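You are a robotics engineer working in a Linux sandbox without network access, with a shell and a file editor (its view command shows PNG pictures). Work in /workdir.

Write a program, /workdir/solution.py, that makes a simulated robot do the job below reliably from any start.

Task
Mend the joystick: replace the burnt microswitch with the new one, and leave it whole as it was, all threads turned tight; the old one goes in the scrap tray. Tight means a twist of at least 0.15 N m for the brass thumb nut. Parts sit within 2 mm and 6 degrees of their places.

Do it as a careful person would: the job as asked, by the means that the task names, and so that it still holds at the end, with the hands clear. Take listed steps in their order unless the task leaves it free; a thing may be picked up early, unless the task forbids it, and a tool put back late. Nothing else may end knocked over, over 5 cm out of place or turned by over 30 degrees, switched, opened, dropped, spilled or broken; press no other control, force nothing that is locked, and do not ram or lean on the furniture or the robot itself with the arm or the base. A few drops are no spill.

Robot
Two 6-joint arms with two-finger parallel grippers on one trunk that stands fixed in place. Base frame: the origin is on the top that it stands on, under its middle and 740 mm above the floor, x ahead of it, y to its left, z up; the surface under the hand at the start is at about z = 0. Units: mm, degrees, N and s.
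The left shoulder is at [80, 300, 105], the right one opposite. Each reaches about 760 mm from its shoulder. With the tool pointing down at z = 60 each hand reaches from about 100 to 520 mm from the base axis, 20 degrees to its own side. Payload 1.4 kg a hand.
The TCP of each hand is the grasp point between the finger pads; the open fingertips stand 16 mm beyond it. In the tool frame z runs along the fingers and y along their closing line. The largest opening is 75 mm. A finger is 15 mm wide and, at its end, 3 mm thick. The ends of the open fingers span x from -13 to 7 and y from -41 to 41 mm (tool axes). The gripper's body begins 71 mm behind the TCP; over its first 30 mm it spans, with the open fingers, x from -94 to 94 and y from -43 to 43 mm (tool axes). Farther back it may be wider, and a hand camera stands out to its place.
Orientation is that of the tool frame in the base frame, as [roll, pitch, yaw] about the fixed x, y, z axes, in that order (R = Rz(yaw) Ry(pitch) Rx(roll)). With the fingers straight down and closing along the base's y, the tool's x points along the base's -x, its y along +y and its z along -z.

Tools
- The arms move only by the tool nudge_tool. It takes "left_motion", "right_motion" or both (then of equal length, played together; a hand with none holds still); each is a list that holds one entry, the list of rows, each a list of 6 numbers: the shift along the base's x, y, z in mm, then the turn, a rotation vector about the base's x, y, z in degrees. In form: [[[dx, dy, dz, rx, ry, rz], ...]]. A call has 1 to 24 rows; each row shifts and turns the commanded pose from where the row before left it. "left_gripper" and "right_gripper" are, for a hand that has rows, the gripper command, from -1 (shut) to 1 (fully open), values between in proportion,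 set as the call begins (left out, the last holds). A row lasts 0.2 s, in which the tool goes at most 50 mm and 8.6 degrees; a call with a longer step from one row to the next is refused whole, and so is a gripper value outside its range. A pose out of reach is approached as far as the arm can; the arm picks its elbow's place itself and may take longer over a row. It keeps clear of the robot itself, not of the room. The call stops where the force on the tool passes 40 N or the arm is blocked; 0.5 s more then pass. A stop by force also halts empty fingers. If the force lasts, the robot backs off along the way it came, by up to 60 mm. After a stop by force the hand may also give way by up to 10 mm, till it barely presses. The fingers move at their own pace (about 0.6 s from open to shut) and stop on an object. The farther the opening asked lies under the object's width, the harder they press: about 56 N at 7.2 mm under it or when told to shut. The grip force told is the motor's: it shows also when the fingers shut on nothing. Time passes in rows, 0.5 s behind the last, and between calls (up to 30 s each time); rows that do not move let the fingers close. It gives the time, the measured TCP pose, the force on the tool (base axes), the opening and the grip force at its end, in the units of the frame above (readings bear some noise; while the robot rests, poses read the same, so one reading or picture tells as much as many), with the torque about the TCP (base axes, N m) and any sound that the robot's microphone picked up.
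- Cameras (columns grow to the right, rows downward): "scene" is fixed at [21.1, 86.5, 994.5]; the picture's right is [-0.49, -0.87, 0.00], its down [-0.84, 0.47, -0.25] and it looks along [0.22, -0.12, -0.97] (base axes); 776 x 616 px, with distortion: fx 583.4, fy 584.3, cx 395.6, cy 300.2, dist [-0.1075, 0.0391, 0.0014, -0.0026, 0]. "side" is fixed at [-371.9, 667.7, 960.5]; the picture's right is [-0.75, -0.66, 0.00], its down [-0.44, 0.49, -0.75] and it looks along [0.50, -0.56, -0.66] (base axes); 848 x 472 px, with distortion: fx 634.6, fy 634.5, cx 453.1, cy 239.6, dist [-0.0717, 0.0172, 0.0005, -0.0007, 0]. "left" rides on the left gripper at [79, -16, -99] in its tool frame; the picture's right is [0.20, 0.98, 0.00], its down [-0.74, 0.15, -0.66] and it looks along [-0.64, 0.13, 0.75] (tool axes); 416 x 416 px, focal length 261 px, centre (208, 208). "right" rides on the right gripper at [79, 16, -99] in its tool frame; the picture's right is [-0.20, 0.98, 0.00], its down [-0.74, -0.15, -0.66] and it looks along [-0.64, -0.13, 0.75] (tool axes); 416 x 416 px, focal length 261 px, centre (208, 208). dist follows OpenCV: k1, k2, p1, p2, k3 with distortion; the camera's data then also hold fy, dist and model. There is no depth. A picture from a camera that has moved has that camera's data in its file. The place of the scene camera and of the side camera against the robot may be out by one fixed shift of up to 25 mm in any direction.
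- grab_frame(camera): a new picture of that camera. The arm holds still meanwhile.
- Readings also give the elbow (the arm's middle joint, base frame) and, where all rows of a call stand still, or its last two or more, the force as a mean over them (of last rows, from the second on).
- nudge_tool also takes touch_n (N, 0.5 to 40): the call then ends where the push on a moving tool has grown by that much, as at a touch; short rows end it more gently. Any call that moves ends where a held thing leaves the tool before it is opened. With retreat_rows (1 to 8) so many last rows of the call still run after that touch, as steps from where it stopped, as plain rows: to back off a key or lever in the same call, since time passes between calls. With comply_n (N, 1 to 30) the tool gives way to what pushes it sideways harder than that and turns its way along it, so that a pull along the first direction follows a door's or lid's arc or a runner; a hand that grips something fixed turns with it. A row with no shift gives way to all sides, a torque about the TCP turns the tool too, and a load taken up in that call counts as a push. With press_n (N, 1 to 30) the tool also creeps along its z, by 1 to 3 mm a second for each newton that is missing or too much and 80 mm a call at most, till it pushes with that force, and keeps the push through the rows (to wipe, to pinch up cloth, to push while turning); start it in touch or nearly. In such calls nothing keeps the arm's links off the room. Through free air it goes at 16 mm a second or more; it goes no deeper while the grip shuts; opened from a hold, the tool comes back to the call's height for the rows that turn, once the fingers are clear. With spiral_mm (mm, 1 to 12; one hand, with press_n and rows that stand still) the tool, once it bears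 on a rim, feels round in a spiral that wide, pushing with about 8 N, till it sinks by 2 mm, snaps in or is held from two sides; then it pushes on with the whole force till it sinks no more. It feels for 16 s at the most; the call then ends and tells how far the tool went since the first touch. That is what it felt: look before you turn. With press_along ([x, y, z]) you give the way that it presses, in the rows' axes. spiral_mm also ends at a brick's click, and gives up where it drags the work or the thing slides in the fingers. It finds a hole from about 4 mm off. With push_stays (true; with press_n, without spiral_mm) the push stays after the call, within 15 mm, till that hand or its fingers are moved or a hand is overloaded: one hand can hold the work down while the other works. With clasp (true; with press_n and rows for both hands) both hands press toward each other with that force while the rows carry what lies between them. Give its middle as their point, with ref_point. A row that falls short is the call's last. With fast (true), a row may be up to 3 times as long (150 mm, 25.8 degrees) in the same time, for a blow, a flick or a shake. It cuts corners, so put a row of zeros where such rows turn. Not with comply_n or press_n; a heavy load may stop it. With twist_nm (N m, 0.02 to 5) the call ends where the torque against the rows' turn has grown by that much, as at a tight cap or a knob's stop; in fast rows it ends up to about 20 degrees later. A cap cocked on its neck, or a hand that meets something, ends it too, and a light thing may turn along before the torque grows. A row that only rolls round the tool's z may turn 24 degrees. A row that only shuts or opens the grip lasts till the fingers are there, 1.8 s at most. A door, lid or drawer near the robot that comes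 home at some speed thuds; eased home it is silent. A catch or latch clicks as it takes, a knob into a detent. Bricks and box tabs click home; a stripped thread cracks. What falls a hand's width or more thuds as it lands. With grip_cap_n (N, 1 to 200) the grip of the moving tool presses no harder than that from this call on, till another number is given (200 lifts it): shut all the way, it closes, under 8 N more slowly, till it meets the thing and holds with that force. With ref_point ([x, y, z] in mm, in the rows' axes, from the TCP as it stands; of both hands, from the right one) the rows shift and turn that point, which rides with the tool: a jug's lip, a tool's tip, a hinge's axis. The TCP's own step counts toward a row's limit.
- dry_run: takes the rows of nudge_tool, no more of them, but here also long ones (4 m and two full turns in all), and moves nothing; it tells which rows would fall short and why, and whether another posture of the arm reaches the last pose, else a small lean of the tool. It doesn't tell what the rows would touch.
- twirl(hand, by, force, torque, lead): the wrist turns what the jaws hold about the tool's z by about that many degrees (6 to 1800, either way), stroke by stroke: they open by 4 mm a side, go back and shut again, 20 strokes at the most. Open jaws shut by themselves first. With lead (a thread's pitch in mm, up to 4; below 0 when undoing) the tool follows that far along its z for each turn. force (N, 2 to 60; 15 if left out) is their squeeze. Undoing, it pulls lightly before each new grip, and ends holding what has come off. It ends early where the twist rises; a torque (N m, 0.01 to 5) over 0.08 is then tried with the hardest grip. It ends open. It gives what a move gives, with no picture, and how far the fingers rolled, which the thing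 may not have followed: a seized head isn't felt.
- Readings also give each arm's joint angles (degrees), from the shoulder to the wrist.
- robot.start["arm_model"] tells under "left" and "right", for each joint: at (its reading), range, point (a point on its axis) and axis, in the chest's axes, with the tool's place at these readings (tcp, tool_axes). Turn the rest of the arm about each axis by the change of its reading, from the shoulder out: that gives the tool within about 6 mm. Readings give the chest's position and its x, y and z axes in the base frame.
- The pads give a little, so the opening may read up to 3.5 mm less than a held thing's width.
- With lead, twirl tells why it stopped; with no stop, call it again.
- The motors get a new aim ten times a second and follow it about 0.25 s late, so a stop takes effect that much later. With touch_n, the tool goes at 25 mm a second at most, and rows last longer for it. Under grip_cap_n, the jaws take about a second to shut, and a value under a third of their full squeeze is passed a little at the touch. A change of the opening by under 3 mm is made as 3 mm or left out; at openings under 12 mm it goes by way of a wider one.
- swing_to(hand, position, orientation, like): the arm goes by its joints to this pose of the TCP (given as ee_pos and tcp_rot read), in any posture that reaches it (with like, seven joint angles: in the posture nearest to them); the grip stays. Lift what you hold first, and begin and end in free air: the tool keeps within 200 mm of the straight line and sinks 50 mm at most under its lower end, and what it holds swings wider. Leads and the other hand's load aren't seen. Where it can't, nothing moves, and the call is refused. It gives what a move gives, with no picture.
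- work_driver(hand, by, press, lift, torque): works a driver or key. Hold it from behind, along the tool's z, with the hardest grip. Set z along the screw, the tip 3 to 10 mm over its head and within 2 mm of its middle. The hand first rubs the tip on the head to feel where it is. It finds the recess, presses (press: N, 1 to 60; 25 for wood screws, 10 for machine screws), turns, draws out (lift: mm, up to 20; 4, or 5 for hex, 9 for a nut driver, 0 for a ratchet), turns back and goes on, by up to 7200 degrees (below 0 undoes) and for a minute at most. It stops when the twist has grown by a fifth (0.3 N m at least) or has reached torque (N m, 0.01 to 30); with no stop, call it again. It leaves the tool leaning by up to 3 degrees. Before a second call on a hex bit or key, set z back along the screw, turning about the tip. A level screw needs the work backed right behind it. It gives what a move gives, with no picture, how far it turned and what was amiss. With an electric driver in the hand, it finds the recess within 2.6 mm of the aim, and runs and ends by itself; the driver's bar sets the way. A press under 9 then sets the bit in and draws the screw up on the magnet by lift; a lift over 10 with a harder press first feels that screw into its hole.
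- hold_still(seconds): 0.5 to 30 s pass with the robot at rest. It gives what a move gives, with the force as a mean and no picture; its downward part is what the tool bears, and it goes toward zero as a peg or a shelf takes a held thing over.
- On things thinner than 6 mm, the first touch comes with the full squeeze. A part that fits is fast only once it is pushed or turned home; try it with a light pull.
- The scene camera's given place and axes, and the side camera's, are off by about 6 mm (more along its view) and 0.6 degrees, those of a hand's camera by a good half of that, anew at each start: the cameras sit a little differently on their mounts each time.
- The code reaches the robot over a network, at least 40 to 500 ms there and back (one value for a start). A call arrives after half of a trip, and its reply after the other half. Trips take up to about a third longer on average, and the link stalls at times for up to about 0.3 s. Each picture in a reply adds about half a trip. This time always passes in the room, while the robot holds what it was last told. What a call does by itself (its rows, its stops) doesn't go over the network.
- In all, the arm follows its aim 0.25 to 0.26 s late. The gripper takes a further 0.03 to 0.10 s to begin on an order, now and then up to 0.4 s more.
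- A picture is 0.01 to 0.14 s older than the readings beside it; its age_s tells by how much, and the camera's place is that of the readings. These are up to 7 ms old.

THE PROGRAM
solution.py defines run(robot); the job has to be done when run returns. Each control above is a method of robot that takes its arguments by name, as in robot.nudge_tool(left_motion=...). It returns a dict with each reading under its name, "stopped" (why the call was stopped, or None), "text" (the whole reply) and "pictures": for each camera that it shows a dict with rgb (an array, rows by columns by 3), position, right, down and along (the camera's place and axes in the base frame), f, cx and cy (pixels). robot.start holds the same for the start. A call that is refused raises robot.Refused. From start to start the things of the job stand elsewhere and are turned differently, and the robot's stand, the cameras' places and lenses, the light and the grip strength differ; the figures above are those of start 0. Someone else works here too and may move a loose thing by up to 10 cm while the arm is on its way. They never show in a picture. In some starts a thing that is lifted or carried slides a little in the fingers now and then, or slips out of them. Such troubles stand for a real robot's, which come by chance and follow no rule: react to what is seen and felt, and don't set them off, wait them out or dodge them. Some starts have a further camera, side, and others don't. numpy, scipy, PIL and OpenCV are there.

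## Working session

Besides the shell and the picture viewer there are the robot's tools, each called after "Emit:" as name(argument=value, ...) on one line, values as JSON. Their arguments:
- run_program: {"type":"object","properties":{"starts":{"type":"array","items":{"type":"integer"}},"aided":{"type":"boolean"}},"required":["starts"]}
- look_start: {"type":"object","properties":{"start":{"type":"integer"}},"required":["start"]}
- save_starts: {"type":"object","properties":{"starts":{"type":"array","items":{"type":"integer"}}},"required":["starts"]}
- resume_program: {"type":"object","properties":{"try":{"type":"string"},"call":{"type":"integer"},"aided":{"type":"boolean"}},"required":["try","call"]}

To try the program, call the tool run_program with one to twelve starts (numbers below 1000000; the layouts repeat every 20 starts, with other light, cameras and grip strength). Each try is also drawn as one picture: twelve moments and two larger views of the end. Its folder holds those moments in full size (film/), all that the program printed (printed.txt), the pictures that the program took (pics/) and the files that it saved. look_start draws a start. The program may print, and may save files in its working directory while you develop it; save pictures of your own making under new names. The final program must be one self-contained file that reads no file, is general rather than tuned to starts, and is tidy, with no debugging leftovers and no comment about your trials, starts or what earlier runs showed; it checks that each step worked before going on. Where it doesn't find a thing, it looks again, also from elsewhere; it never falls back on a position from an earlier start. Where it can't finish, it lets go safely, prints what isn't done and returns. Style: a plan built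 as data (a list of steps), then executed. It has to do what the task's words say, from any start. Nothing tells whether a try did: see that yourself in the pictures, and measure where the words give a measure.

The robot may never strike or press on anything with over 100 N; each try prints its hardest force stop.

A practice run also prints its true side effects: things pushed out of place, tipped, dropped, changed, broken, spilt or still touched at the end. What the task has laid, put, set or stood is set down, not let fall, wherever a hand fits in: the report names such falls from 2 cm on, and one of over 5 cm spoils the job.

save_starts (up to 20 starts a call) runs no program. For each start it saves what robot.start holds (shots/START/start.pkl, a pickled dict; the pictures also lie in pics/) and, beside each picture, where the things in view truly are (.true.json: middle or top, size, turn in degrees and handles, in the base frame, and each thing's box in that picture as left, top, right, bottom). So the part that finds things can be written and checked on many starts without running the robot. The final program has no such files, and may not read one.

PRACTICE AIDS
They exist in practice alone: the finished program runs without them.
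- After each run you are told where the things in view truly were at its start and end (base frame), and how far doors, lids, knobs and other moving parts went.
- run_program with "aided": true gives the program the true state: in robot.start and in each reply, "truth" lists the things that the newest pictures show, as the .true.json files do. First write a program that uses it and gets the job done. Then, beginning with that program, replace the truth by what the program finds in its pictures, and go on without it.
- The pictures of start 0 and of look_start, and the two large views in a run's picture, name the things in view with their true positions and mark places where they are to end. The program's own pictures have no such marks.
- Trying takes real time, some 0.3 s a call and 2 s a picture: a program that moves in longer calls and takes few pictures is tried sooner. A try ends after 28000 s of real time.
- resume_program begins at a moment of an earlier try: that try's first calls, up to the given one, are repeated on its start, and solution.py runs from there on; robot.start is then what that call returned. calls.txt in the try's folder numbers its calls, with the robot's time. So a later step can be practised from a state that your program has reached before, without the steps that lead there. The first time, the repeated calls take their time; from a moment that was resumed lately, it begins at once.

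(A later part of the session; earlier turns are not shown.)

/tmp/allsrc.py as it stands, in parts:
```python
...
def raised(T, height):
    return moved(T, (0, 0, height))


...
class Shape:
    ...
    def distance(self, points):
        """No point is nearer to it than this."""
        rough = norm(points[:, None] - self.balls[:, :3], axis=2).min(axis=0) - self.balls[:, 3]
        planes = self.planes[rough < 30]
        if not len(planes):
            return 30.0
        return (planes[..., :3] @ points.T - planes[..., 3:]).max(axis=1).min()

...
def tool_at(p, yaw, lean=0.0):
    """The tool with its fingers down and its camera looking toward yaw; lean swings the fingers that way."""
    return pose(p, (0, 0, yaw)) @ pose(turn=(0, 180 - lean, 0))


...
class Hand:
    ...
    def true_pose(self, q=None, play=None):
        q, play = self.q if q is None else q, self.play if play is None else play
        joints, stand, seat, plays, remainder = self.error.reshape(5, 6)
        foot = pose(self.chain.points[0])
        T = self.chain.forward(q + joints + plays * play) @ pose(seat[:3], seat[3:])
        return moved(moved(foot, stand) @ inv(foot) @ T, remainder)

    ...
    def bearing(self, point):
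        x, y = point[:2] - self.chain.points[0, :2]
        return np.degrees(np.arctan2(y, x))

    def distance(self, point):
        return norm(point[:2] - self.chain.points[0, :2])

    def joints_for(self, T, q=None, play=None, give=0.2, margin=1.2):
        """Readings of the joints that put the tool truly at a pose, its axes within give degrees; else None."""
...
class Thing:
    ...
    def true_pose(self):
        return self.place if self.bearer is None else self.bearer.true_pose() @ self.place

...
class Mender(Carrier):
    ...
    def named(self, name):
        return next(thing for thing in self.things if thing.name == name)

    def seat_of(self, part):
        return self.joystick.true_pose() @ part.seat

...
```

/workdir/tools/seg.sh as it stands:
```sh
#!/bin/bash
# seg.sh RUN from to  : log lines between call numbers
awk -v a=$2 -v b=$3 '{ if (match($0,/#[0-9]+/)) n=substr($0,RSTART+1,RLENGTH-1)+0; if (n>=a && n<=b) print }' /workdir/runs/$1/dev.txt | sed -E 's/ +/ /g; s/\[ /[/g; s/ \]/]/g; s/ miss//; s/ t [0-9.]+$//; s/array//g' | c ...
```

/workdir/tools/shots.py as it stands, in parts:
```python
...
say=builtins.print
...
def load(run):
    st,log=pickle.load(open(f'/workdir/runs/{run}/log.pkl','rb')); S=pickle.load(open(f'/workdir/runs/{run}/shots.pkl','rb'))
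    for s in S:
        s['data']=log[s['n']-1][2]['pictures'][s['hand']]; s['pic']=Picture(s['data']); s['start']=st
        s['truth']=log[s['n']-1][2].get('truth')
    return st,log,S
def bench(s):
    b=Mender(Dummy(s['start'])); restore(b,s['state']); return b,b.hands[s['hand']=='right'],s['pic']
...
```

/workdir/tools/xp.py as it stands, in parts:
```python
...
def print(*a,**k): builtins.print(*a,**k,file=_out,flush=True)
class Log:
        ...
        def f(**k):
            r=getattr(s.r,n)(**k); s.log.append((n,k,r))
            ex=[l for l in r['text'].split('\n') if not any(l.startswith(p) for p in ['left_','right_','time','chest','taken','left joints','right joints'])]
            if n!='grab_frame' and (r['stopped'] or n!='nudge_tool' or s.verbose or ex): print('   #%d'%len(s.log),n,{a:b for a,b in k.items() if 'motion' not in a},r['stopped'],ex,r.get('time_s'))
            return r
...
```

```bash
cd /workdir && cat > /tmp/d.py <<'E'
import sys; sys.path.insert(0,'/workdir/tools')
from shots import *
for r in ('016_start28','016_start39','016_start20'):
    st,log,S=load(r); b,h,pic=bench(S[-1] if r[-1]=='8' else [s for s in S if 'unscrew' in s['tag']][0])
    nut=b.named('left nut'); p=raised(b.seat_of(nut),THREAD+NUT_GRIP)[:3,3]
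    for h in b.hands:
        out=[]
        for roll in (-120,-90,-60,-30,0,30,60,90,120):
            T=tool_at(p,h.bearing(p)+roll); q=h.joints_for(T,give=40); out.append('%.1f(%.0f)'%(norm(gap(T,h.true_pose(q))[3:]),q[3]) if q is not None else '-')
        say(r,h.name,round(h.distance(p)),p.round(),h.error[:6].round(1),' '.join(out))
say(h.chain.range)
E
python3 /tmp/d.py; tools/seg.sh 016_start23 186 200; tools/seg.sh 016_start33 164 177
```

```text
016_start28 left 366 [249. -13. 147.] [ 0.   0.8  0.5  2.9 -0.3 -1.2] 0.0(79) 0.0(81) 0.0(83) 0.0(85) 0.0(86) 0.0(85) 0.0(83) 0.0(81) 0.0(79)
016_start28 right 344 [249. -13. 147.] [-0.2  1.5 -1.3 -4.7 -0.7  2.3] 0.0(86) 0.8(87) 2.4(87) 3.8(87) 4.4(87) 3.9(87) 2.7(87) 1.3(87) 2.6(87)
016_start39 left 369 [247. -18. 147.] [ 0.1  0.5 -0.1 -0.9  0.6  2.5] 0.3(84) 0.0(86) 1.5(87) 3.0(87) 3.5(87) 2.8(87) 1.2(87) 0.0(86) 0.0(84)
016_start39 right 339 [247. -18. 147.] [ 0.   0.8  0.4  0.6 -0.6  1.7] 0.0(80) 0.0(81) 0.0(83) 0.0(84) 0.0(85) 0.0(85) 0.0(84) 0.0(82) 0.0(81)
016_start20 left 326 [249.  34. 147.] [ 0.1  0.4  0.3  0.1  0.9 -1.8] 0.0(81) 0.0(81) 0.0(83) 0.0(84) 0.0(84) 0.0(84) 0.0(83) 0.0(81) 0.0(80)
016_start20 right 384 [249.  34. 147.] [-0.1  0.8 -0.   0.1 -1.4  2.5] 0.0(84) 0.0(86) 1.6(87) 3.4(87) 4.3(87) 3.9(87) 2.4(87) 0.5(87) 0.0(85)
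[[-148.  173.]
 [ -88.  118.]
 [   2.  175.]
 [ -88.   88.]
 [   2.  178.]
 [-118.  118.]]
 lower #186 [0.74 0.68 -0.61 0.03 0.17 0.11] F [0.3 1.1 -0.4] w 27.6 22.2
 sink #187 [0.08 -0.05 3.54 0.06 0.08 0.09] F [0.9 -0.3 6.5] w 27.6 21.8
 SINK False 1.5
 release #188 [0.03 0.26 0.06 0.01 0.06 -0.09] F [0.2 -1.6 -0.4] w 27.6 22.2
 jaws #189 38.6 38.4 0.4 [-0.5 -0.6 -0.2]
 release #190 [1.11 0.76 0.49 0.39 -0.2 0.24] F [-0.2 -0.2 -1.1] w 38.4 0.0
 scrap #191 [1.74 -0.09 0.8 0.3 -0.43 -0.48] F [-0.8 -0.2 -0.2] w 38.4 0.0
 fit #192 sight burnt switch 0.70 43 [-2.78 1.2 0.43 0.13 0.01 0.88]
STEP mount new switch #192 t None
== mount new switch #192
== pick new switch #192 left (([3.5, -0. , 18.1]), 0)
 go #193 right [210. -430. 190.] 40 [2.2 0.98 0.13 -4.78 -4.9 -1.36]
 #194 nudge_tool {'left_gripper': -0.09333333333333338} None ["left hand out of reach, approached as far as the arm can: row 20 (row 20: the arm would meet the robot's bo
 #195 nudge_tool {'left_gripper': -0.09333333333333338} None ["left hand out of reach, approached as far as the arm can: row 2 (row 2: the arm would meet the robot's body
Trouble: the left arm was stopped on its way.
== mount new switch #195
== pick new switch #195 left (([3.5, -0. , 18.1]), 0)
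 go #196 left [96. 36. 40.] -102 [0.32 1.53 -0.67 0.62 0.05 -0.03]
 fit #197 sight new switch 0.75 57 [0.67 0.66 -0.13 -0.3 0.03 -0.94]
 #198 nudge_tool {} None ["left hand out of reach, approached as far as the arm can: row 1 (row 1: the arm would meet the robot's body; short by 7.0 mm and 1.0 degrees)"]
 trim #198 [0.82 0.75 8.47 0.66 0.16 0.76] F [0. -0.2 -0.3] w 34.2 0.0
 #199 nudge_tool {} None ["left hand out of reach, approached as far as the arm can: row 1 (row 1: the arm would meet the robot's body; short by 8.0 mm and 1.0 degrees)"]
 trim #199 [0.8 1.24 7.94 0.74 0.16 0.75] F [-0.1 0. 0.1] w 34.2 0.1
 #200 nudge_tool {} None ["left hand out of reach, approached as far as the arm can: row 1 (row 1: the arm would meet the robot's body; short by 7.0 mm and 1.0 degrees)"]
 pick #200 [0.8 1.24 20.94 0.74 0.16 0.75] F [0.4 -0.5 0.4] w 34.2 0.0
 fit #164 sight burnt switch 0.87 37 [-3.08 -3.84 0.31 -0.08 0.01 -6.69]
STEP mount new switch #164 t None
== mount new switch #164
== pick new switch #164 right (([-0. , 3.5, 18.1]), 90)
 go #165 right [116. -148. 40.] -233 [1.62 -1.07 27.63 -0.84 -0.17 -0.32]
 fit #166 sight new switch 0.87 47 [1.08 0.61 0.06 -0.02 -0.13 -0.83]
 trim #167 [-1.59 -0.71 25.28 -1.36 0.29 0.26] F [0.4 0.2 0.] w 38.6 0.1
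 trim #168 [-1.41 -1.02 25.12 -1.36 0.27 0.28] F [-0.5 0.7 0.1] w 38.6 0.0
 pick #169 [-0.99 -0.73 24.81 -1.13 0.03 0.36] F [-0.7 0.1 0.8] w 38.6 0.0
 fit #170 sight new switch 0.86 47 [-0.38 0.12 0.14 -0. -0.09 -0.53]
 trim #171 [-0.92 -1.28 25.8 -1.1 0.05 0.34] F [0.1 0.5 0.1] w 38.6 0.1
 trim #172 [-1.42 -1.85 25.13 -1.26 0.19 0.] F [-0.5 0.6 0.4] w 38.6 0.0
 trim #173 [-1.16 -1.13 25.84 -1.18 0.04 -0.] F [-0.4 0.4 0.6] w 38.6 0.1
 jaws #174 24.5 24.5 0.1 [-0.6 0.5 -0.1]
 jaws #175 38.6 38.6 0.0 [-0.7 -0.5 -1.3]
 clasp #176 [-1.23 1.64 25.81 -0.15 0.12 0.31] F [-0.2 0.5 -0.5] w 38.6 0.0
Trouble: the fingersed the new switch.
== mount new switch #176
== close_look new switch #176 (([113.8, -145.8, 0.1]), -144)
 go #177 right [114. -144. 106.] 71 [-2.1 -0.33 27.08 -0.55 0.63 0.83]
```

```bash
cd /workdir && cat > /tmp/d.py <<'E'
import pickle,numpy as np
np.set_printoptions(precision=1,suppress=True,linewidth=200)
st,log=pickle.load(open('/workdir/runs/016_start33/log.pkl','rb'))
for i in (161,162,164,166):
    n,k,r=log[i]; print(i+1,n,r['right_ee_pos'],r['right_joint angles'],r['stopped'],[x for x in r if not x.startswith(('left_','right_'))])
    if i==164:
        rows=np.array(k['right_motion'][0]); print(rows.sum(0),len(rows)); print(r['text'][-600:]); print(log[162][2]['right_ee_pos']+np.cumsum(rows[:,:3],0))
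st,log=pickle.load(open('/workdir/runs/016_start23/log.pkl','rb'))
for i in (193,194,197): n,k,r=log[i]; print(r['left_ee_pos'],r['left_tcp_rot'],r['left_joint angles'],[(a,b) for a,b in r.items() if 'reach' in a])
E
python3 /tmp/d.py; tools/seg.sh 016_start33 156 164
```

```text
162 nudge_tool [237.7, -322.6, 104.4] [-8.7, -22.9, 0.0, 126.6, 63.8, 86.3, -8.2] None ['stopped', 'text', 'time_s', "right joints allow a turn about the tool's z of", 'chest position', 'chest axes', 'truth', 'pictures']
163 nudge_tool [236.8, -324.3, 143.2] [-9.3, -21.4, 0.0, 116.9, 73.1, 86.2, -8.8] None ['stopped', 'text', 'time_s', "right joints allow a turn about the tool's z of", 'chest position', 'chest axes', 'truth', 'pictures']
165 nudge_tool [112.8, -152.1, 70.1] [68.6, -28.0, 0.0, 136.9, 63.3, 75.8, -57.8] None ['stopped', 'text', 'time_s', "right joints allow a turn about the tool's z of", 'chest position', 'chest axes', 'truth', 'pictures']
[-128.4  171.   -78.2    4.2   -1.3  127.4] 24
left_grip_width: 75.0
left_gripper_force: 0.0
left_joint angles: [-33.8, -16.9, 0.0, 103.5, 87.3, 80.7, -72.4]
left_elbow: [13.0, 267.9, 358.0]
right_ee_pos: [112.8, -152.1, 70.1]
right_tcp_rot: [179.0, 16.1, -52.7]
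right_contact_force: [-0.1, 0.2, 1.1]
right_ft_torque: [0.0, -0.01, -0.01]
right_grip_width: 38.6
right_gripper_force: 0.0
right_joint angles: [68.6, -28.0, 0.0, 136.9, 63.3, 75.8, -57.8]
right_elbow: [22.2, -396.9, 338.2]
right joints allow a turn about the tool's z of: [30.0, -60.0]
chest position: [-0.1, 0.2, 105.1]
chest axes: [[1.0, 0.0, 0.0], [0.0, 1.0, 0.0], [0.0, 0.0, 1.0]]
[[ 233.8 -318.3  166.4]
 [ 233.3 -311.4  165.1]
 [ 232.5 -303.4  163.6]
 [ 231.2 -294.6  162. ]
 [ 229.3 -285.   160.1]
 [ 226.7 -274.7  158.1]
 [ 223.3 -264.   155.9]
 [ 219.  -253.   153.5]
 [ 213.8 -241.8  151.1]
 [ 207.7 -230.8  148.5]
 [ 200.7 -220.   145.9]
 [ 192.9 -209.6  143.3]
 [ 184.4 -199.9  140.6]
 [ 175.3 -190.9  138. ]
 [ 165.8 -182.8  135.4]
 [ 156.1 -175.6  132.8]
 [ 146.3 -169.4  130.4]
 [ 136.6 -164.1  128.1]
 [ 127.3 -159.8  126. ]
 [ 118.5 -156.3  124. ]
 [ 110.4 -153.6  122.2]
 [ 109.3 -152.7  100.1]
 [ 108.7 -153.2   80.6]
 [ 108.4 -153.3   65. ]]
167 nudge_tool [108.9, -152.7, 58.6] [69.5, -27.3, 0.0, 139.2, 61.0, 75.6, -56.8] None ['stopped', 'text', 'time_s', "right joints allow a turn about the tool's z of", 'chest position', 'chest axes', 'truth', 'pictures']
[74.9, 27.2, 76.4] [-177.2, 17.6, 85.0] [84.8, -4.9, 0.0, 119.9, 48.1, 84.2, -9.8] [('left hand out of reach, approached as far as the arm can', "row 20 (row 20: the arm would meet the robot's body; short by 15.0 mm and 0.0 degrees)")]
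[75.5, 27.6, 43.7] [-177.4, 16.9, 84.3] [84.9, -2.5, 0.0, 125.2, 41.0, 84.4, -10.3] [('left hand out of reach, approached as far as the arm can', "row 2 (row 2: the arm would meet the robot's body; short by 4.0 mm and 0.0 degrees)")]
[75.8, 28.1, 43.2] [-177.4, 16.8, 84.4] [84.8, -2.4, 0.0, 125.3, 41.0, 84.3, -10.4] [('left hand out of reach, approached as far as the arm can', "row 1 (row 1: the arm would meet the robot's body; short by 7.0 mm and 1.0 degrees)")]
 scrap #156 [-0.55 -0.12 1.14 0.11 0.06 -0.16] F [-0.6 0.8 1.] w 27.6 28.8
 fit #157 watch_held burnt switch 0.62 28 [0.01 0.02 -0.02 0.07 0.02 0.03]
 fit #157 watch_held burnt switch 0.64 29 [0.01 -0.19 -0.24 1.48 0.03 -0.]
 #158 nudge_tool {} None ["right hand out of reach, approached as far as the arm can: row 2 (row 2: the arm would meet the robot's body; short by 4.0 mm and 0.0 degrees)"
 lower #158 [-0.36 -0.08 22.92 0.09 0.13 -0.12] F [0. 0. 1.] w 27.6 28.9
 sink #159 [-0.6 -0.06 28.67 0.09 0.19 -0.12] F [0.3 1.1 0.9] w 27.6 28.4
 SINK False 1.5
 release #160 [-0.39 0.44 22.2 0.38 2.46 -0.04] F [0. -0.7 -0.6] w 27.6 28.6
 jaws #161 38.6 38.6 0.1 [-0.9 0.2 -0.2]
 release #162 [-2.13 0.57 24.03 0.2 0.76 0.06] F [0.1 0.2 0.] w 38.6 0.0
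 scrap #163 [-0.87 -1.52 25.21 0.09 0.97 -0.07] F [-0.4 0.1 -0.2] w 38.6 0.0
 fit #164 sight burnt switch 0.87 37 [-3.08 -3.84 0.31 -0.08 0.01 -6.69]
STEP mount new switch #164 t None
== mount new switch #164
== pick new switch #164 right (([-0. , 3.5, 18.1]), 90)
```

```bash
cd /workdir; ls; wc -l dev/*.py; cat tools/xp.py; cat solution.py
```

```text
dev
dev_v1
dev_v2
out
pics
runs
shots
solution.py
start0
tools
   72 dev/a_geom.py
  128 dev/b_shape.py
  208 dev/c_vision.py
  133 dev/d_parts.py
   47 dev/e_arm.py
  274 dev/f_hand.py
  210 dev/g_bench.py
  187 dev/h_finder.py
  164 dev/i_carry.py
  304 dev/j_mend.py
   49 dev/k_plan.py
   41 dev/x_base.py
 1817 total
# experiment harness: exec'd by solution.py during development
import glob,sys,pickle,json,time,os,builtins,traceback,copy
exec(open('/workdir/tools/ld.py').read())
_out=open('dev.txt','w')
def print(*a,**k): builtins.print(*a,**k,file=_out,flush=True)
class Log:
    def __init__(s,robot): s.r=robot; s.first=s.start=robot.start; s.Refused=robot.Refused; s.log=[]; s.verbose=False
    def __getattr__(s,n):
        if n.startswith('__'): raise AttributeError(n)
        def f(**k):
            r=getattr(s.r,n)(**k); s.log.append((n,k,r))
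            ex=[l for l in r['text'].split('\n') if not any(l.startswith(p) for p in ['left_','right_','time','chest','taken','left joints','right joints'])]
            if n!='grab_frame' and (r['stopped'] or n!='nudge_tool' or s.verbose or ex): print('   #%d'%len(s.log),n,{a:b for a,b in k.items() if 'motion' not in a},r['stopped'],ex,r.get('time_s'))
            return r
        return f
    def save(s): pickle.dump((s.start,s.log),open('log.pkl','wb')); pickle.dump(SHOTS,open('shots.pkl','wb'))
def last_truth(L,*names):
    for n,k,r in L.log[::-1]:
        if 'truth' in r: return [(t['name'][:6],t['centre'],t['yaw'],t['tilt']) for t in r['truth'] if 'tilt' in t and any(a in t['name'] for a in names)]
SHOTS=[]; CUR={}
def state(b):
    return copy.deepcopy(dict(hands=[{k:v for k,v in h.__dict__.items() if k not in('chain','robot','held','belief','reply')} for h in b.hands],doubt=b.belief.doubt,
        things=[(t.name,[k for k,v in globals().items() if v is t.kind and k.isupper()],t.place,t.bearer and t.bearer.name,t.lost,t.seat,{k:v for k,v in t.__dict__.items() if k not in('belief','name','kind','shape','place','bearer','lost','seat','span')}) for t in b.things]))
def restore(b,st):
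    for h,d in zip(b.hands,st['hands']): h.__dict__.update(copy.deepcopy(d)); h.held=None
    for k,(name,kind,place,bearer,lost,seat,extra) in enumerate(copy.deepcopy(st['things'])):
        if name.startswith('room') and not isinstance(kind,list) and place is not None: place=place@flat(-248,0)
        kind=globals()[kind[0]] if isinstance(kind,list) else [BOARD,BEYOND][kind[2]>20]
        if k>=len(b.things): b.add(name,kind)
        t=b.things[k]; t.kind,t.shape,t.place,t.lost,t.seat=kind,kind.shape,place,lost,seat; t.__dict__.update(extra)
        t.bearer=next((x for x in b.hands+b.things if x.name==bearer),None)
        if isinstance(t.bearer,Hand): t.bearer.held=t
    b.belief.doubt=st['doubt'].copy()
def keep(b,tag):
    L=b.hands[0].robot; n=len(L.log)+CUR.get('offset',0)
    pickle.dump(dict(state=state(b),start=L.first,call=n),open(f'state_{n}.pkl','wb')); print('KEPT',tag,'call',n)
def resume(L,cls,path):
    st=pickle.load(open(path,'rb')); L.first=L.start=st['start']; CUR['offset']=st['call']; b=CUR['b']=cls(L); restore(b,st['state'])
    for h in b.hands: h.reply=L.r.start
    return b
def wrapm(cls,name,before=None,after=None):
    if not hasattr(cls,name): return
    f=getattr(cls,name)
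    def g(self,*a,**k):
        if before: before(self,*a,**k)
        r=f(self,*a,**k)
        if after: after(r,self,*a,**k)
        return r
    setattr(cls,name,g)
def num(h): return '#%d'%len(h.robot.log)
def where():
    return '/'.join(f.name for f in traceback.extract_stack() if f.filename=='/tmp/allsrc.py' and f.name not in('look','match','<genexpr>','watch','run','work','attempt'))
def _look(r,h):
    if 'b' in CUR: SHOTS.append(dict(tag=where(),n=len(h.robot.log),hand=h.name,state=state(CUR['b'])))
wrapm(Hand,'look',after=_look)
def _match(r,b,h,pic,group,doubt):
    if 'rate' not in where(): print('    fit',num(h),where().split('/')[-1],group[0].name,'%.2f %d'%(r.share,r.amount),r.step if r.good else 'BAD')
wrapm(Bench,'match',after=_match)
wrapm(Finder,'spot',after=lambda r,b,h,p,t: print('    spot',num(h),where().split('/')[-1],h.name,t.name,[('%.2f'%s.agrees,*s.T[:3,3].round().astype(int).tolist(),round(yaw_of(s.T)),'%.2f'%s.found.share) for s in r]))
def report(h,T,tag): print('   ',tag,num(h),'miss',gap(h.true_pose(),T),'F',h.force,'w',h.width,h.squeeze,'t',h.reply.get('time_s'))
wrapm(Hand,'line',after=lambda r,h,T,*a,**k: report(h,T,where().split('/')[-1] if 'settle' not in where() else 'trim'))
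wrapm(Hand,'jaws',after=lambda r,h,o,**k: print('    jaws',num(h),o,h.width,h.squeeze,h.force))
wrapm(Bench,'go',after=lambda r,b,h,T,*a: print('    go',num(h),h.name,T[:3,3].round(),round(heading(T)),'miss',gap(h.true_pose(),T),'t',h.reply.get('time_s')))
wrapm(Mender,'stroke',after=lambda r,b,h,nut,s,e,*a,**k: print('    stroke',num(h),round(s),round(e),a,k,'miss',gap(h.true_pose(),b.on_nut(nut,e)),'F',h.force,'M',h.reply[h.name+'_ft_torque'][2],'w',h.width,h.squeeze,'h %.2f'%(nut.place[2,3]-NUT_SEAT),'t',h.reply.get('time_s')))
for _n in ('pick','set_down','park','mount','scrap','unscrew','start_nut','screw_on','tighten','identify','close_look'):
    def _b(b,p,*a,_n=_n,**k): print('==',_n,p.name,num(b.hands[0]),*[x.name if isinstance(x,Hand) else (x[:3,3].round(1),round(yaw_of(x))) for x in a if isinstance(x,(Hand,np.ndarray))])
    wrapm(Mender,_n,before=_b)
def place_from_truth(b,n):
    tr=list({(t['name'],t['centre'][2]<50):t for f in glob.glob(f'/workdir/shots/{n%20}/pics/*.true.json') for t in json.load(open(f))['things'] if 'centre' in t}.values())
    c=[t['centre'] for t in tr if t['name']=='dust guard'][0]
    b.joystick.hand_to(None,flat(c[0],c[1],10),(1,1,.1,.1,.1,.5)); b.board.hand_to(None,flat(c[0]+72,c[1])); b.beyond.hand_to(None,b.board.place)
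    for t in tr:
        if t['name']=='scrap tray': b.tray.hand_to(None,flat(*t['centre'][:2],10,t['yaw']),(2,2,.1,.1,.1,1))
        if t['name']=='microswitch' and t['centre'][2]<50: b.named('new switch').hand_to(None,flat(*t['centre'][:2],t['centre'][2]-5,t['yaw']),(3,3,.1,.1,.1,2))
    if b.tray.lost: b.tray.hand_to(None,flat(c[0]-8,c[1]-215,10),(2,2,.1,.1,.1,1))
def start_number(): return int(os.getcwd().split('start')[-1])

wrapm(Mender,'__init__',after=lambda r,b,*a: CUR.__setitem__('b',b))
wrapm(Hand,'come_down',after=lambda r,h,T: report(h,T,'come_down'))
wrapm(Mender,'check_hold',before=lambda b,h,n: 'tighten' in where() and 'stroke' not in where() and print('    twist',num(h),h.twist,h.squeeze,h.width))
def _sink(r,b,h,T,short): print('    SINK',r,short)
wrapm(Carrier,'sink',after=_sink)
_attempt=attempt
def attempt(m,skill,name,troubles):
    L=m.hands[0].robot; print('STEP',skill,name,num(m.hands[0]),'t',L.log[-1][2].get('time_s') if L.log else 0)
    return _attempt(m,skill,name,troubles)
_run=run
def run(robot):
    L=Log(robot)
    try: _run(L)
    except Exception: print('CRASH',traceback.format_exc())
    finally:
        L.save(); print('END',max(r.get('time_s',0) for n,k,r in L.log),len(L.log),'cpu',time.process_time())
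exec(open('/workdir/tools/xp.py').read())
```

```bash
cd /workdir; cat dev/a_geom.py dev/b_shape.py dev/d_parts.py
```

```text
from dataclasses import dataclass
from itertools import islice

import cv2
import numpy as np
from scipy.linalg import block_diag
from scipy.ndimage import gaussian_filter1d
from scipy.spatial.transform import Rotation

HANDS = ("left", "right")


# ---------------------------------------------------------------- poses (4 x 4; mm, degrees)

def pose(p=(0, 0, 0), turn=(0, 0, 0)):
    T = np.eye(4)
    T[:3, :3] = cv2.Rodrigues(np.radians(np.asarray(turn, float)))[0]
    T[:3, 3] = p
    return T


def flat(x, y, z=0.0, yaw=0.0):
    return pose((x, y, z), (0, 0, yaw))


def inv(T):
    U = np.eye(4)
    U[:3, :3] = T[:3, :3].T
    U[:3, 3] = -T[:3, :3].T @ T[:3, 3]
    return U


def apply(T, points):
    return np.asarray(points, float) @ T[:3, :3].T + T[:3, 3]


def gap(A, B):
    """Shift and turn, in the outer frame's axes, that take pose B to pose A."""
    turn = Rotation.from_matrix(A[:3, :3] @ B[:3, :3].T).as_rotvec(degrees=True)
    return np.r_[A[:3, 3] - B[:3, 3], turn]


def moved(T, step):
    """The pose after a shift and a turn about its own origin, in the outer frame's axes."""
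    step = np.r_[step, np.zeros(6 - len(step))]
    U = pose(turn=step[3:]) @ T
    U[:3, 3] = T[:3, 3] + step[:3]
    return U


def raised(T, height):
    return moved(T, (0, 0, height))


def yaw_of(T):
    return np.degrees(np.arctan2(T[1, 0], T[0, 0]))


def tilt_of(T):
    return np.degrees(np.arccos(np.clip(T[2, 2], -1, 1)))


def wrap(angle, period=360.0):
    return (angle + period / 2) % period - period / 2


def unit(v):
    return v / (np.linalg.norm(v, axis=-1, keepdims=True) + 1e-12)


norm = np.linalg.norm

# ---------------------------------------------------------------- shapes

# Surface colours: hue, hue tolerance, least and most saturation, least and most brightness.
COLOURS = {
    "any": (0, 1e4, -1, 2, -1, 9),
    "grey": (0, 1e4, -1, 0.35, 0.06, 9),
    "white": (0, 1e4, -1, 0.30, 0.30, 9),
    "black": (0, 1e4, -1, 0.30, -1, 0.35),
    "red": (3, 12, 0.25, 2, 0.05, 9),
    "yellow": (50, 12, 0.30, 2, 0.10, 9),
    "brass": (44, 18, 0.15, 2, 0.10, 9),
    "green": (145, 28, 0.22, 2, 0.03, 9),
    "blue": (205, 15, 0.20, 2, 0.10, 9),
    "orange": (24, 10, 0.50, 2, 0.15, 9),
    "brown": (17, 14, 0.40, 2, -1, 0.50),
}
COLOUR = {name: k for k, name in enumerate(COLOURS)}
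COLOUR_TABLE = np.array(list(COLOURS.values()), float)
SHARP, SMOOTH, MARK = range(3)
PLANES = 18
UP = np.array([0.0, 0.0, 1.0])


def rectangle(sx, sy, r=0.0, at=(0, 0), n=3):
    """Outline of a rectangle with rounded corners, anticlockwise."""
    points = []
    for k, (i, j) in enumerate(((1, 1), (-1, 1), (-1, -1), (1, -1))):
        for a in np.radians(90 * k + np.linspace(0, 90, n + 1 if r else 1)):
            points.append((i * (sx / 2 - r) + r * np.cos(a), j * (sy / 2 - r) + r * np.sin(a)))
    return np.array(points) + at


def circle(r, at=(0, 0), n=16):
    a = np.arange(n) * 2 * np.pi / n
    return r * 2 / (1 + np.cos(np.pi / n) * 0.5 + np.cos(np.pi / n) ** 0.5 * 0.5) * np.c_[np.cos(a), np.sin(a)] + at


class Shape:
    """A rigid thing as convex solids, which hide things, and short pieces of edge."""

    def __init__(self, piece=6.0):
        self.piece = piece
        self.edge_rows, self.solid_rows = [], []
        self.corners = []

    def edge(self, a, b, n1, n2, kind=SHARP, inside="any"):
        a, b = np.asarray(a, float), np.asarray(b, float)
        n = max(1, int(norm(b - a) / self.piece + 0.513))
        for k in range(n):
            self.edge_rows.append(np.r_[a + (b - a) * (k + 0.5) / n, (b - a) / (2 * n), n1, n2, kind, COLOUR[inside]])

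    def solid(self, planes, colour, corners):
        spare = np.tile([0, 0, 1, 1e6], (PLANES - len(planes), 1))
        self.solid_rows.append((np.vstack([planes, spare]), COLOUR[colour]))
        self.corners.append(np.asarray(corners, float))

    def prism(self, outline, z0, z1, colour, top=True, foot=True, sides=True):
        after = np.roll(outline, -1, axis=0)
        along = unit(after - outline)
        out = np.c_[along[:, 1], -along[:, 0], np.zeros(len(along))]
        for k, (a, b) in enumerate(zip(outline, after)):
            if top:
                self.edge((*a, z1), (*b, z1), out[k], UP)
            if foot:
                self.edge((*a, z0), (*b, z0), out[k], -UP)
            if sides:
                self.edge((*a, z0), (*a, z1), out[k], out[k - 1], SHARP if out[k] @ out[k - 1] < 0.5 else SMOOTH)
        walls = np.c_[out, np.sum(out[:, :2] * outline, axis=1)]
        corners = [(*p, z) for p in outline for z in (z0, z1)]
        self.solid(np.vstack([[0, 0, 1, z1], [0, 0, -1, -z0], walls]), colour, corners)
        return self

    def loft(self, rings, colour):
        """A body through rings of four corners each, anticlockwise, from the lowest to the highest."""
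        for k, (low, high) in enumerate(zip(rings, rings[1:])):
            out = unit(np.cross(np.roll(low, -1, axis=0) - low, high - low))
            for i in range(4):
                self.edge(low[i], high[i], out[i], out[i - 1])
                if k == len(rings) - 2:
                    self.edge(high[i], high[(i + 1) % 4], out[i], UP)
            ends = [[0, 0, 1, high[0, 2]], [0, 0, -1, -low[0, 2]]]
            self.solid(np.vstack([ends, np.c_[out, np.sum(out * low, axis=1)]]), colour, np.vstack([low, high]))
        return self

    def mark(self, outline, z, inside="any", facing=UP):
        """The rim of a hole or a label on a level face."""
        for a, b in zip(outline, np.roll(outline, -1, axis=0)):
            self.edge((*a, z), (*b, z), facing, unit(np.r_[a[1] - b[1], b[0] - a[0], 0]), MARK, inside)
        return self

    def done(self, heart=(0, 0, 0)):
        self.heart = np.array(heart, float)
        rows = np.array(self.edge_rows).reshape(-1, 14)
        self.mid, self.half, self.n1, self.n2 = (rows[:, k:k + 3] for k in (0, 3, 6, 9))
        self.kind, self.inside = rows[:, 12].astype(int), rows[:, 13].astype(int)
        self.planes = np.array([planes for planes, _ in self.solid_rows])
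        self.colours = np.array([colour for _, colour in self.solid_rows])
        centres = np.array([(c.min(0) + c.max(0)) / 2 for c in self.corners])
        self.balls = np.c_[centres, [norm(c - m, axis=1).max() for c, m in zip(self.corners, centres)]]
        return self

    def distance(self, points):
        """No point is nearer to it than this."""
        rough = norm(points[:, None] - self.balls[:, :3], axis=2).min(axis=0) - self.balls[:, 3]
        planes = self.planes[rough < 30]
        if not len(planes):
            return 30.0
        return (planes[..., :3] @ points.T - planes[..., 3:]).max(axis=1).min()

    def hit(self, origin, rays):
        """Depth, colour and face number of what each ray meets first."""
        depth, colour = np.full(len(rays), np.inf), np.zeros(len(rays), int)
        face = np.full(len(rays), -1)
        to_ball = self.balls[:, :3] - origin
        near = np.sum(to_ball ** 2, axis=1) - (unit(rays) @ to_ball.T) ** 2 <= self.balls[:, 3] ** 2
        for k in np.flatnonzero(near.any(axis=0)):
            i = np.flatnonzero(near[:, k])
            speed = rays[i] @ self.planes[k, :, :3].T
            speed[np.abs(speed) < 1e-12] = 1e-12
            t = (self.planes[k, :, 3] - self.planes[k, :, :3] @ origin) / speed
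            entries = np.where(speed < 0, t, -np.inf)
            enter, leave = entries.max(axis=1), np.where(speed > 0, t, np.inf).min(axis=1)
            first = (enter < leave) & (enter > 0) & (enter < depth[i])
            depth[i[first]], colour[i[first]] = enter[first], self.colours[k]
            face[i[first]] = k * PLANES + entries.argmax(axis=1)[first]
        return depth, colour, face


# ---------------------------------------------------------------- the hand and the joystick's parts

FINGER = ((-60, -70, 5.9, 3.8, 28), (-48, -62.2, 5.9, 3.1, 22.3), (-25, -41.2, 5.9, 1.74, 12.6),
          (-12.1, -28.9, 5.75, 0.69, 7.4), (14.35, -5.9, 5.7, 0.0, 2.75))   # z, x from, x to, y from, y to
TIP = 14.35


def finger_shape(side):
    rings = []
    for z, x0, x1, inner, outer in FINGER:
        y0, y1 = sorted((side * inner, side * outer))
        rings.append(np.array([(x1, y1, z), (x0, y1, z), (x0, y0, z), (x1, y0, z)]))
    return Shape(4).loft(rings, "black").done()


FINGERS = {side: finger_shape(side) for side in (1, -1)}
PALM = Shape().prism(rectangle(100, 150, at=(-28, 0)), -100, -60, "black").done()
WHOLE_HAND = (Shape().prism(rectangle(195, 150, at=(3, 0)), -260, -60, "any")
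              .prism(rectangle(80, 130, at=(-32, 0)), -60, TIP, "any").done())


def fingers_at(width):
    return [(shape, flat(0, side * width / 2)) for side, shape in FINGERS.items()]


def block(*spans):
    """Points on the faces of a box."""
    grid = np.stack(np.meshgrid(*(np.linspace(a, b, int((b - a) / 22) + 2) for a, b in spans)), axis=-1).reshape(-1, 3)
    return grid[np.any((grid == grid.min(axis=0)) | (grid == grid.max(axis=0)), axis=1)]


HAND_BODY = np.vstack([block((-82, 36), (-48, 48), (-130, -70)), block((50, 100), (-38, 38), (-130, -78)),
                       block((-95, 5), (-42, 42), (-260, -150))])


def hand_hull(width):
    return np.vstack([HAND_BODY, *(apply(T, np.vstack([s.mid[::2], *s.corners])) for s, T in fingers_at(width))])


def nominal_mount(hand):
    side = 1 if hand == "left" else -1
    axes = np.array([[side * 0.203, 0.979, 0], [-0.738, side * 0.153, -0.657], [-0.644, side * 0.133, 0.754]])
    T = pose((79.15, -16.4 * side, -99.3))
    T[:3, :3] = Rotation.from_matrix(axes.T).as_matrix()
    return T


# Heights in the joystick, from its underside.
HOUSING_TOP, LINK_SEAT, GATE_SEAT, GUARD_SEAT, NUT_SEAT, STUD_TOP = 77.6, 87.6, 94.6, 103.6, 111.6, 118.5
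STUD_Y, PEG_HEIGHT, PITCH = 45.0, 9.0, 1.0
SWITCH_SEATS = [flat(0, 0, HOUSING_TOP, yaw) @ flat(0, 25) for yaw in (0, 90, 180, 270)]
BOARD_TOP, TRAY_FLOOR = 10.0, 4.0


@dataclass(eq=False)
class Kind:
    """A kind of thing. Its frame lies in the middle of its underside, and it is gripped across its x."""
    shape: Shape
    size: tuple = ()
    colour: str = "any"
    label: tuple = ()            # size of a white patch in the middle of its top
    symmetry: float = 180        # the turn after which it looks the same; 0 if it is round
    leans: tuple = ()            # of the tool that grips it, the best first
    room: float = 14             # how much wider than it the jaws open
    tip_gap: float = 2.8         # of the fingertips over what it stands on
    across: tuple = ()           # the most and the least that it measures, if it can be gripped across its y too


def joystick_kind():
    s = Shape().prism(rectangle(100, 150), 0, 8, "grey")
    for k in (1, -1):
        s.prism(rectangle(60, 5, at=(0, k * 62.5)), 8, 65, "grey", top=False)
        for j in (1, -1):
            s.prism(circle(4, (j * 20, k * 62), 8), 66.6, 68, "grey", foot=False)
        s.prism(circle(5.6, (0, k * STUD_Y), 12), HOUSING_TOP, LINK_SEAT, "white", foot=False)
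        s.prism(circle(2.9, (0, k * STUD_Y), 8), LINK_SEAT, STUD_TOP - 0.5, "any", foot=False)
    s.prism(rectangle(65, 135), 65, 66.6, "grey", top=False, sides=False)
    s.prism(rectangle(70.4, 106.4, 2, n=2), 66.6, HOUSING_TOP - 1, "white")
    s.prism(circle(11.5), HOUSING_TOP, 86.3, "black").prism(circle(6, n=12), 86.3, 103, "black", foot=False)
    return Kind(s.done((0, 0, 90)), (70, 106, HOUSING_TOP), "white")


def plate_kind(colour, height, windows):
    s = Shape().prism(rectangle(56, 106, 4.5), 5, height, colour)
    for k in (1, -1):
        s.prism(rectangle(40, 14, at=(0, k * STUD_Y)), 0, 5, colour, top=False)
        s.mark(circle(3.7, (0, k * STUD_Y), 12), height)
    for window in windows:
        s.mark(window, height)
    return Kind(s.done((0, 0, height - 1)), (56, 106, height), colour, leans=(10, 18, 26))


def switch_kind(colour, label):
    s = Shape(3).prism(rectangle(28, 16, 1.5, n=1), 0, 10, colour)
    s.prism(rectangle(13.5, 8.4), 10, 10.02, label, foot=False, sides=False)
    for k in (1, -1):
        s.mark(circle(2, (k * 10.6, k * 4.5), 6), 10)
    for x in (-6, 5):
        s.prism(rectangle(0.8, 5, at=(x, 10.5)), 3, 7, "brass")
    s.prism(rectangle(21, 0.7, at=(-0.5, -10.8)), 3, 7, "any").prism(rectangle(4, 2, at=(5, -9)), 3.5, 6.5, "red")
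    return Kind(s.done((0, 0, 8)), (28, 16, 10), colour, (13, 8) if label == "white" else (), symmetry=360,
                leans=(14, 22, 6, 30, -8, 38, -20), room=10, across=(24, 16))


def tray_kind():
    s = Shape().prism(rectangle(90, 70, 7), 0, TRAY_FLOOR, "orange", top=False, sides=False)
    for k in (1, -1):
        s.prism(rectangle(80, 3, at=(0, k * 33.5)), 0, 22, "orange", foot=False, sides=False)
        s.prism(rectangle(3, 60, at=(k * 43.5, 0)), 0, 22, "orange", foot=False, sides=False)
    return Kind(s.done((0, 0, 15)), (90, 70, 22), "orange")


def stand_kind():
    s = Shape().prism(circle(26, n=8), 0, 900, "any").prism(circle(52, n=8), 0, 25, "any")
    for y in (300, -300):
        s.prism(circle(55, (60, y), 8), 0, 150, "any").prism(rectangle(84, 214, at=(60, y)), 0, 16, "any")
    return Kind(s.done())


JOYSTICK, TRAY = joystick_kind(), tray_kind()
GUARD = plate_kind("red", 8, [rectangle(30, 4, at=(0, k * 10)) for k in range(-2, 3)])
GATE = plate_kind("yellow", 9, [rectangle(24, 24)])
LINK = plate_kind("green", 7, [circle(13)])
SWITCH, BURNT_SWITCH = switch_kind("black", "white"), switch_kind("brown", "black")
NUT = Kind(Shape().prism(circle(12), 3, 12.5, "brass", foot=False).done((0, 0, 10)), (24, 24, 12.5), "brass",
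           symmetry=0, leans=(0,), room=16, tip_gap=4.2)
STAND = stand_kind()
BOARD = Kind(Shape(20).prism(rectangle(260, 600), 0, BOARD_TOP - 0.2, "any", top=False, sides=False)
             .prism(rectangle(260, 600), BOARD_TOP - 0.2, BOARD_TOP, "blue", foot=False, sides=False).done(),
             (260, 600, BOARD_TOP), "blue")
BEYOND = Kind(Shape(200).prism(rectangle(200, 500, at=(248, 0)), 0, 270, "any").done())   # where the leaflet stands
```

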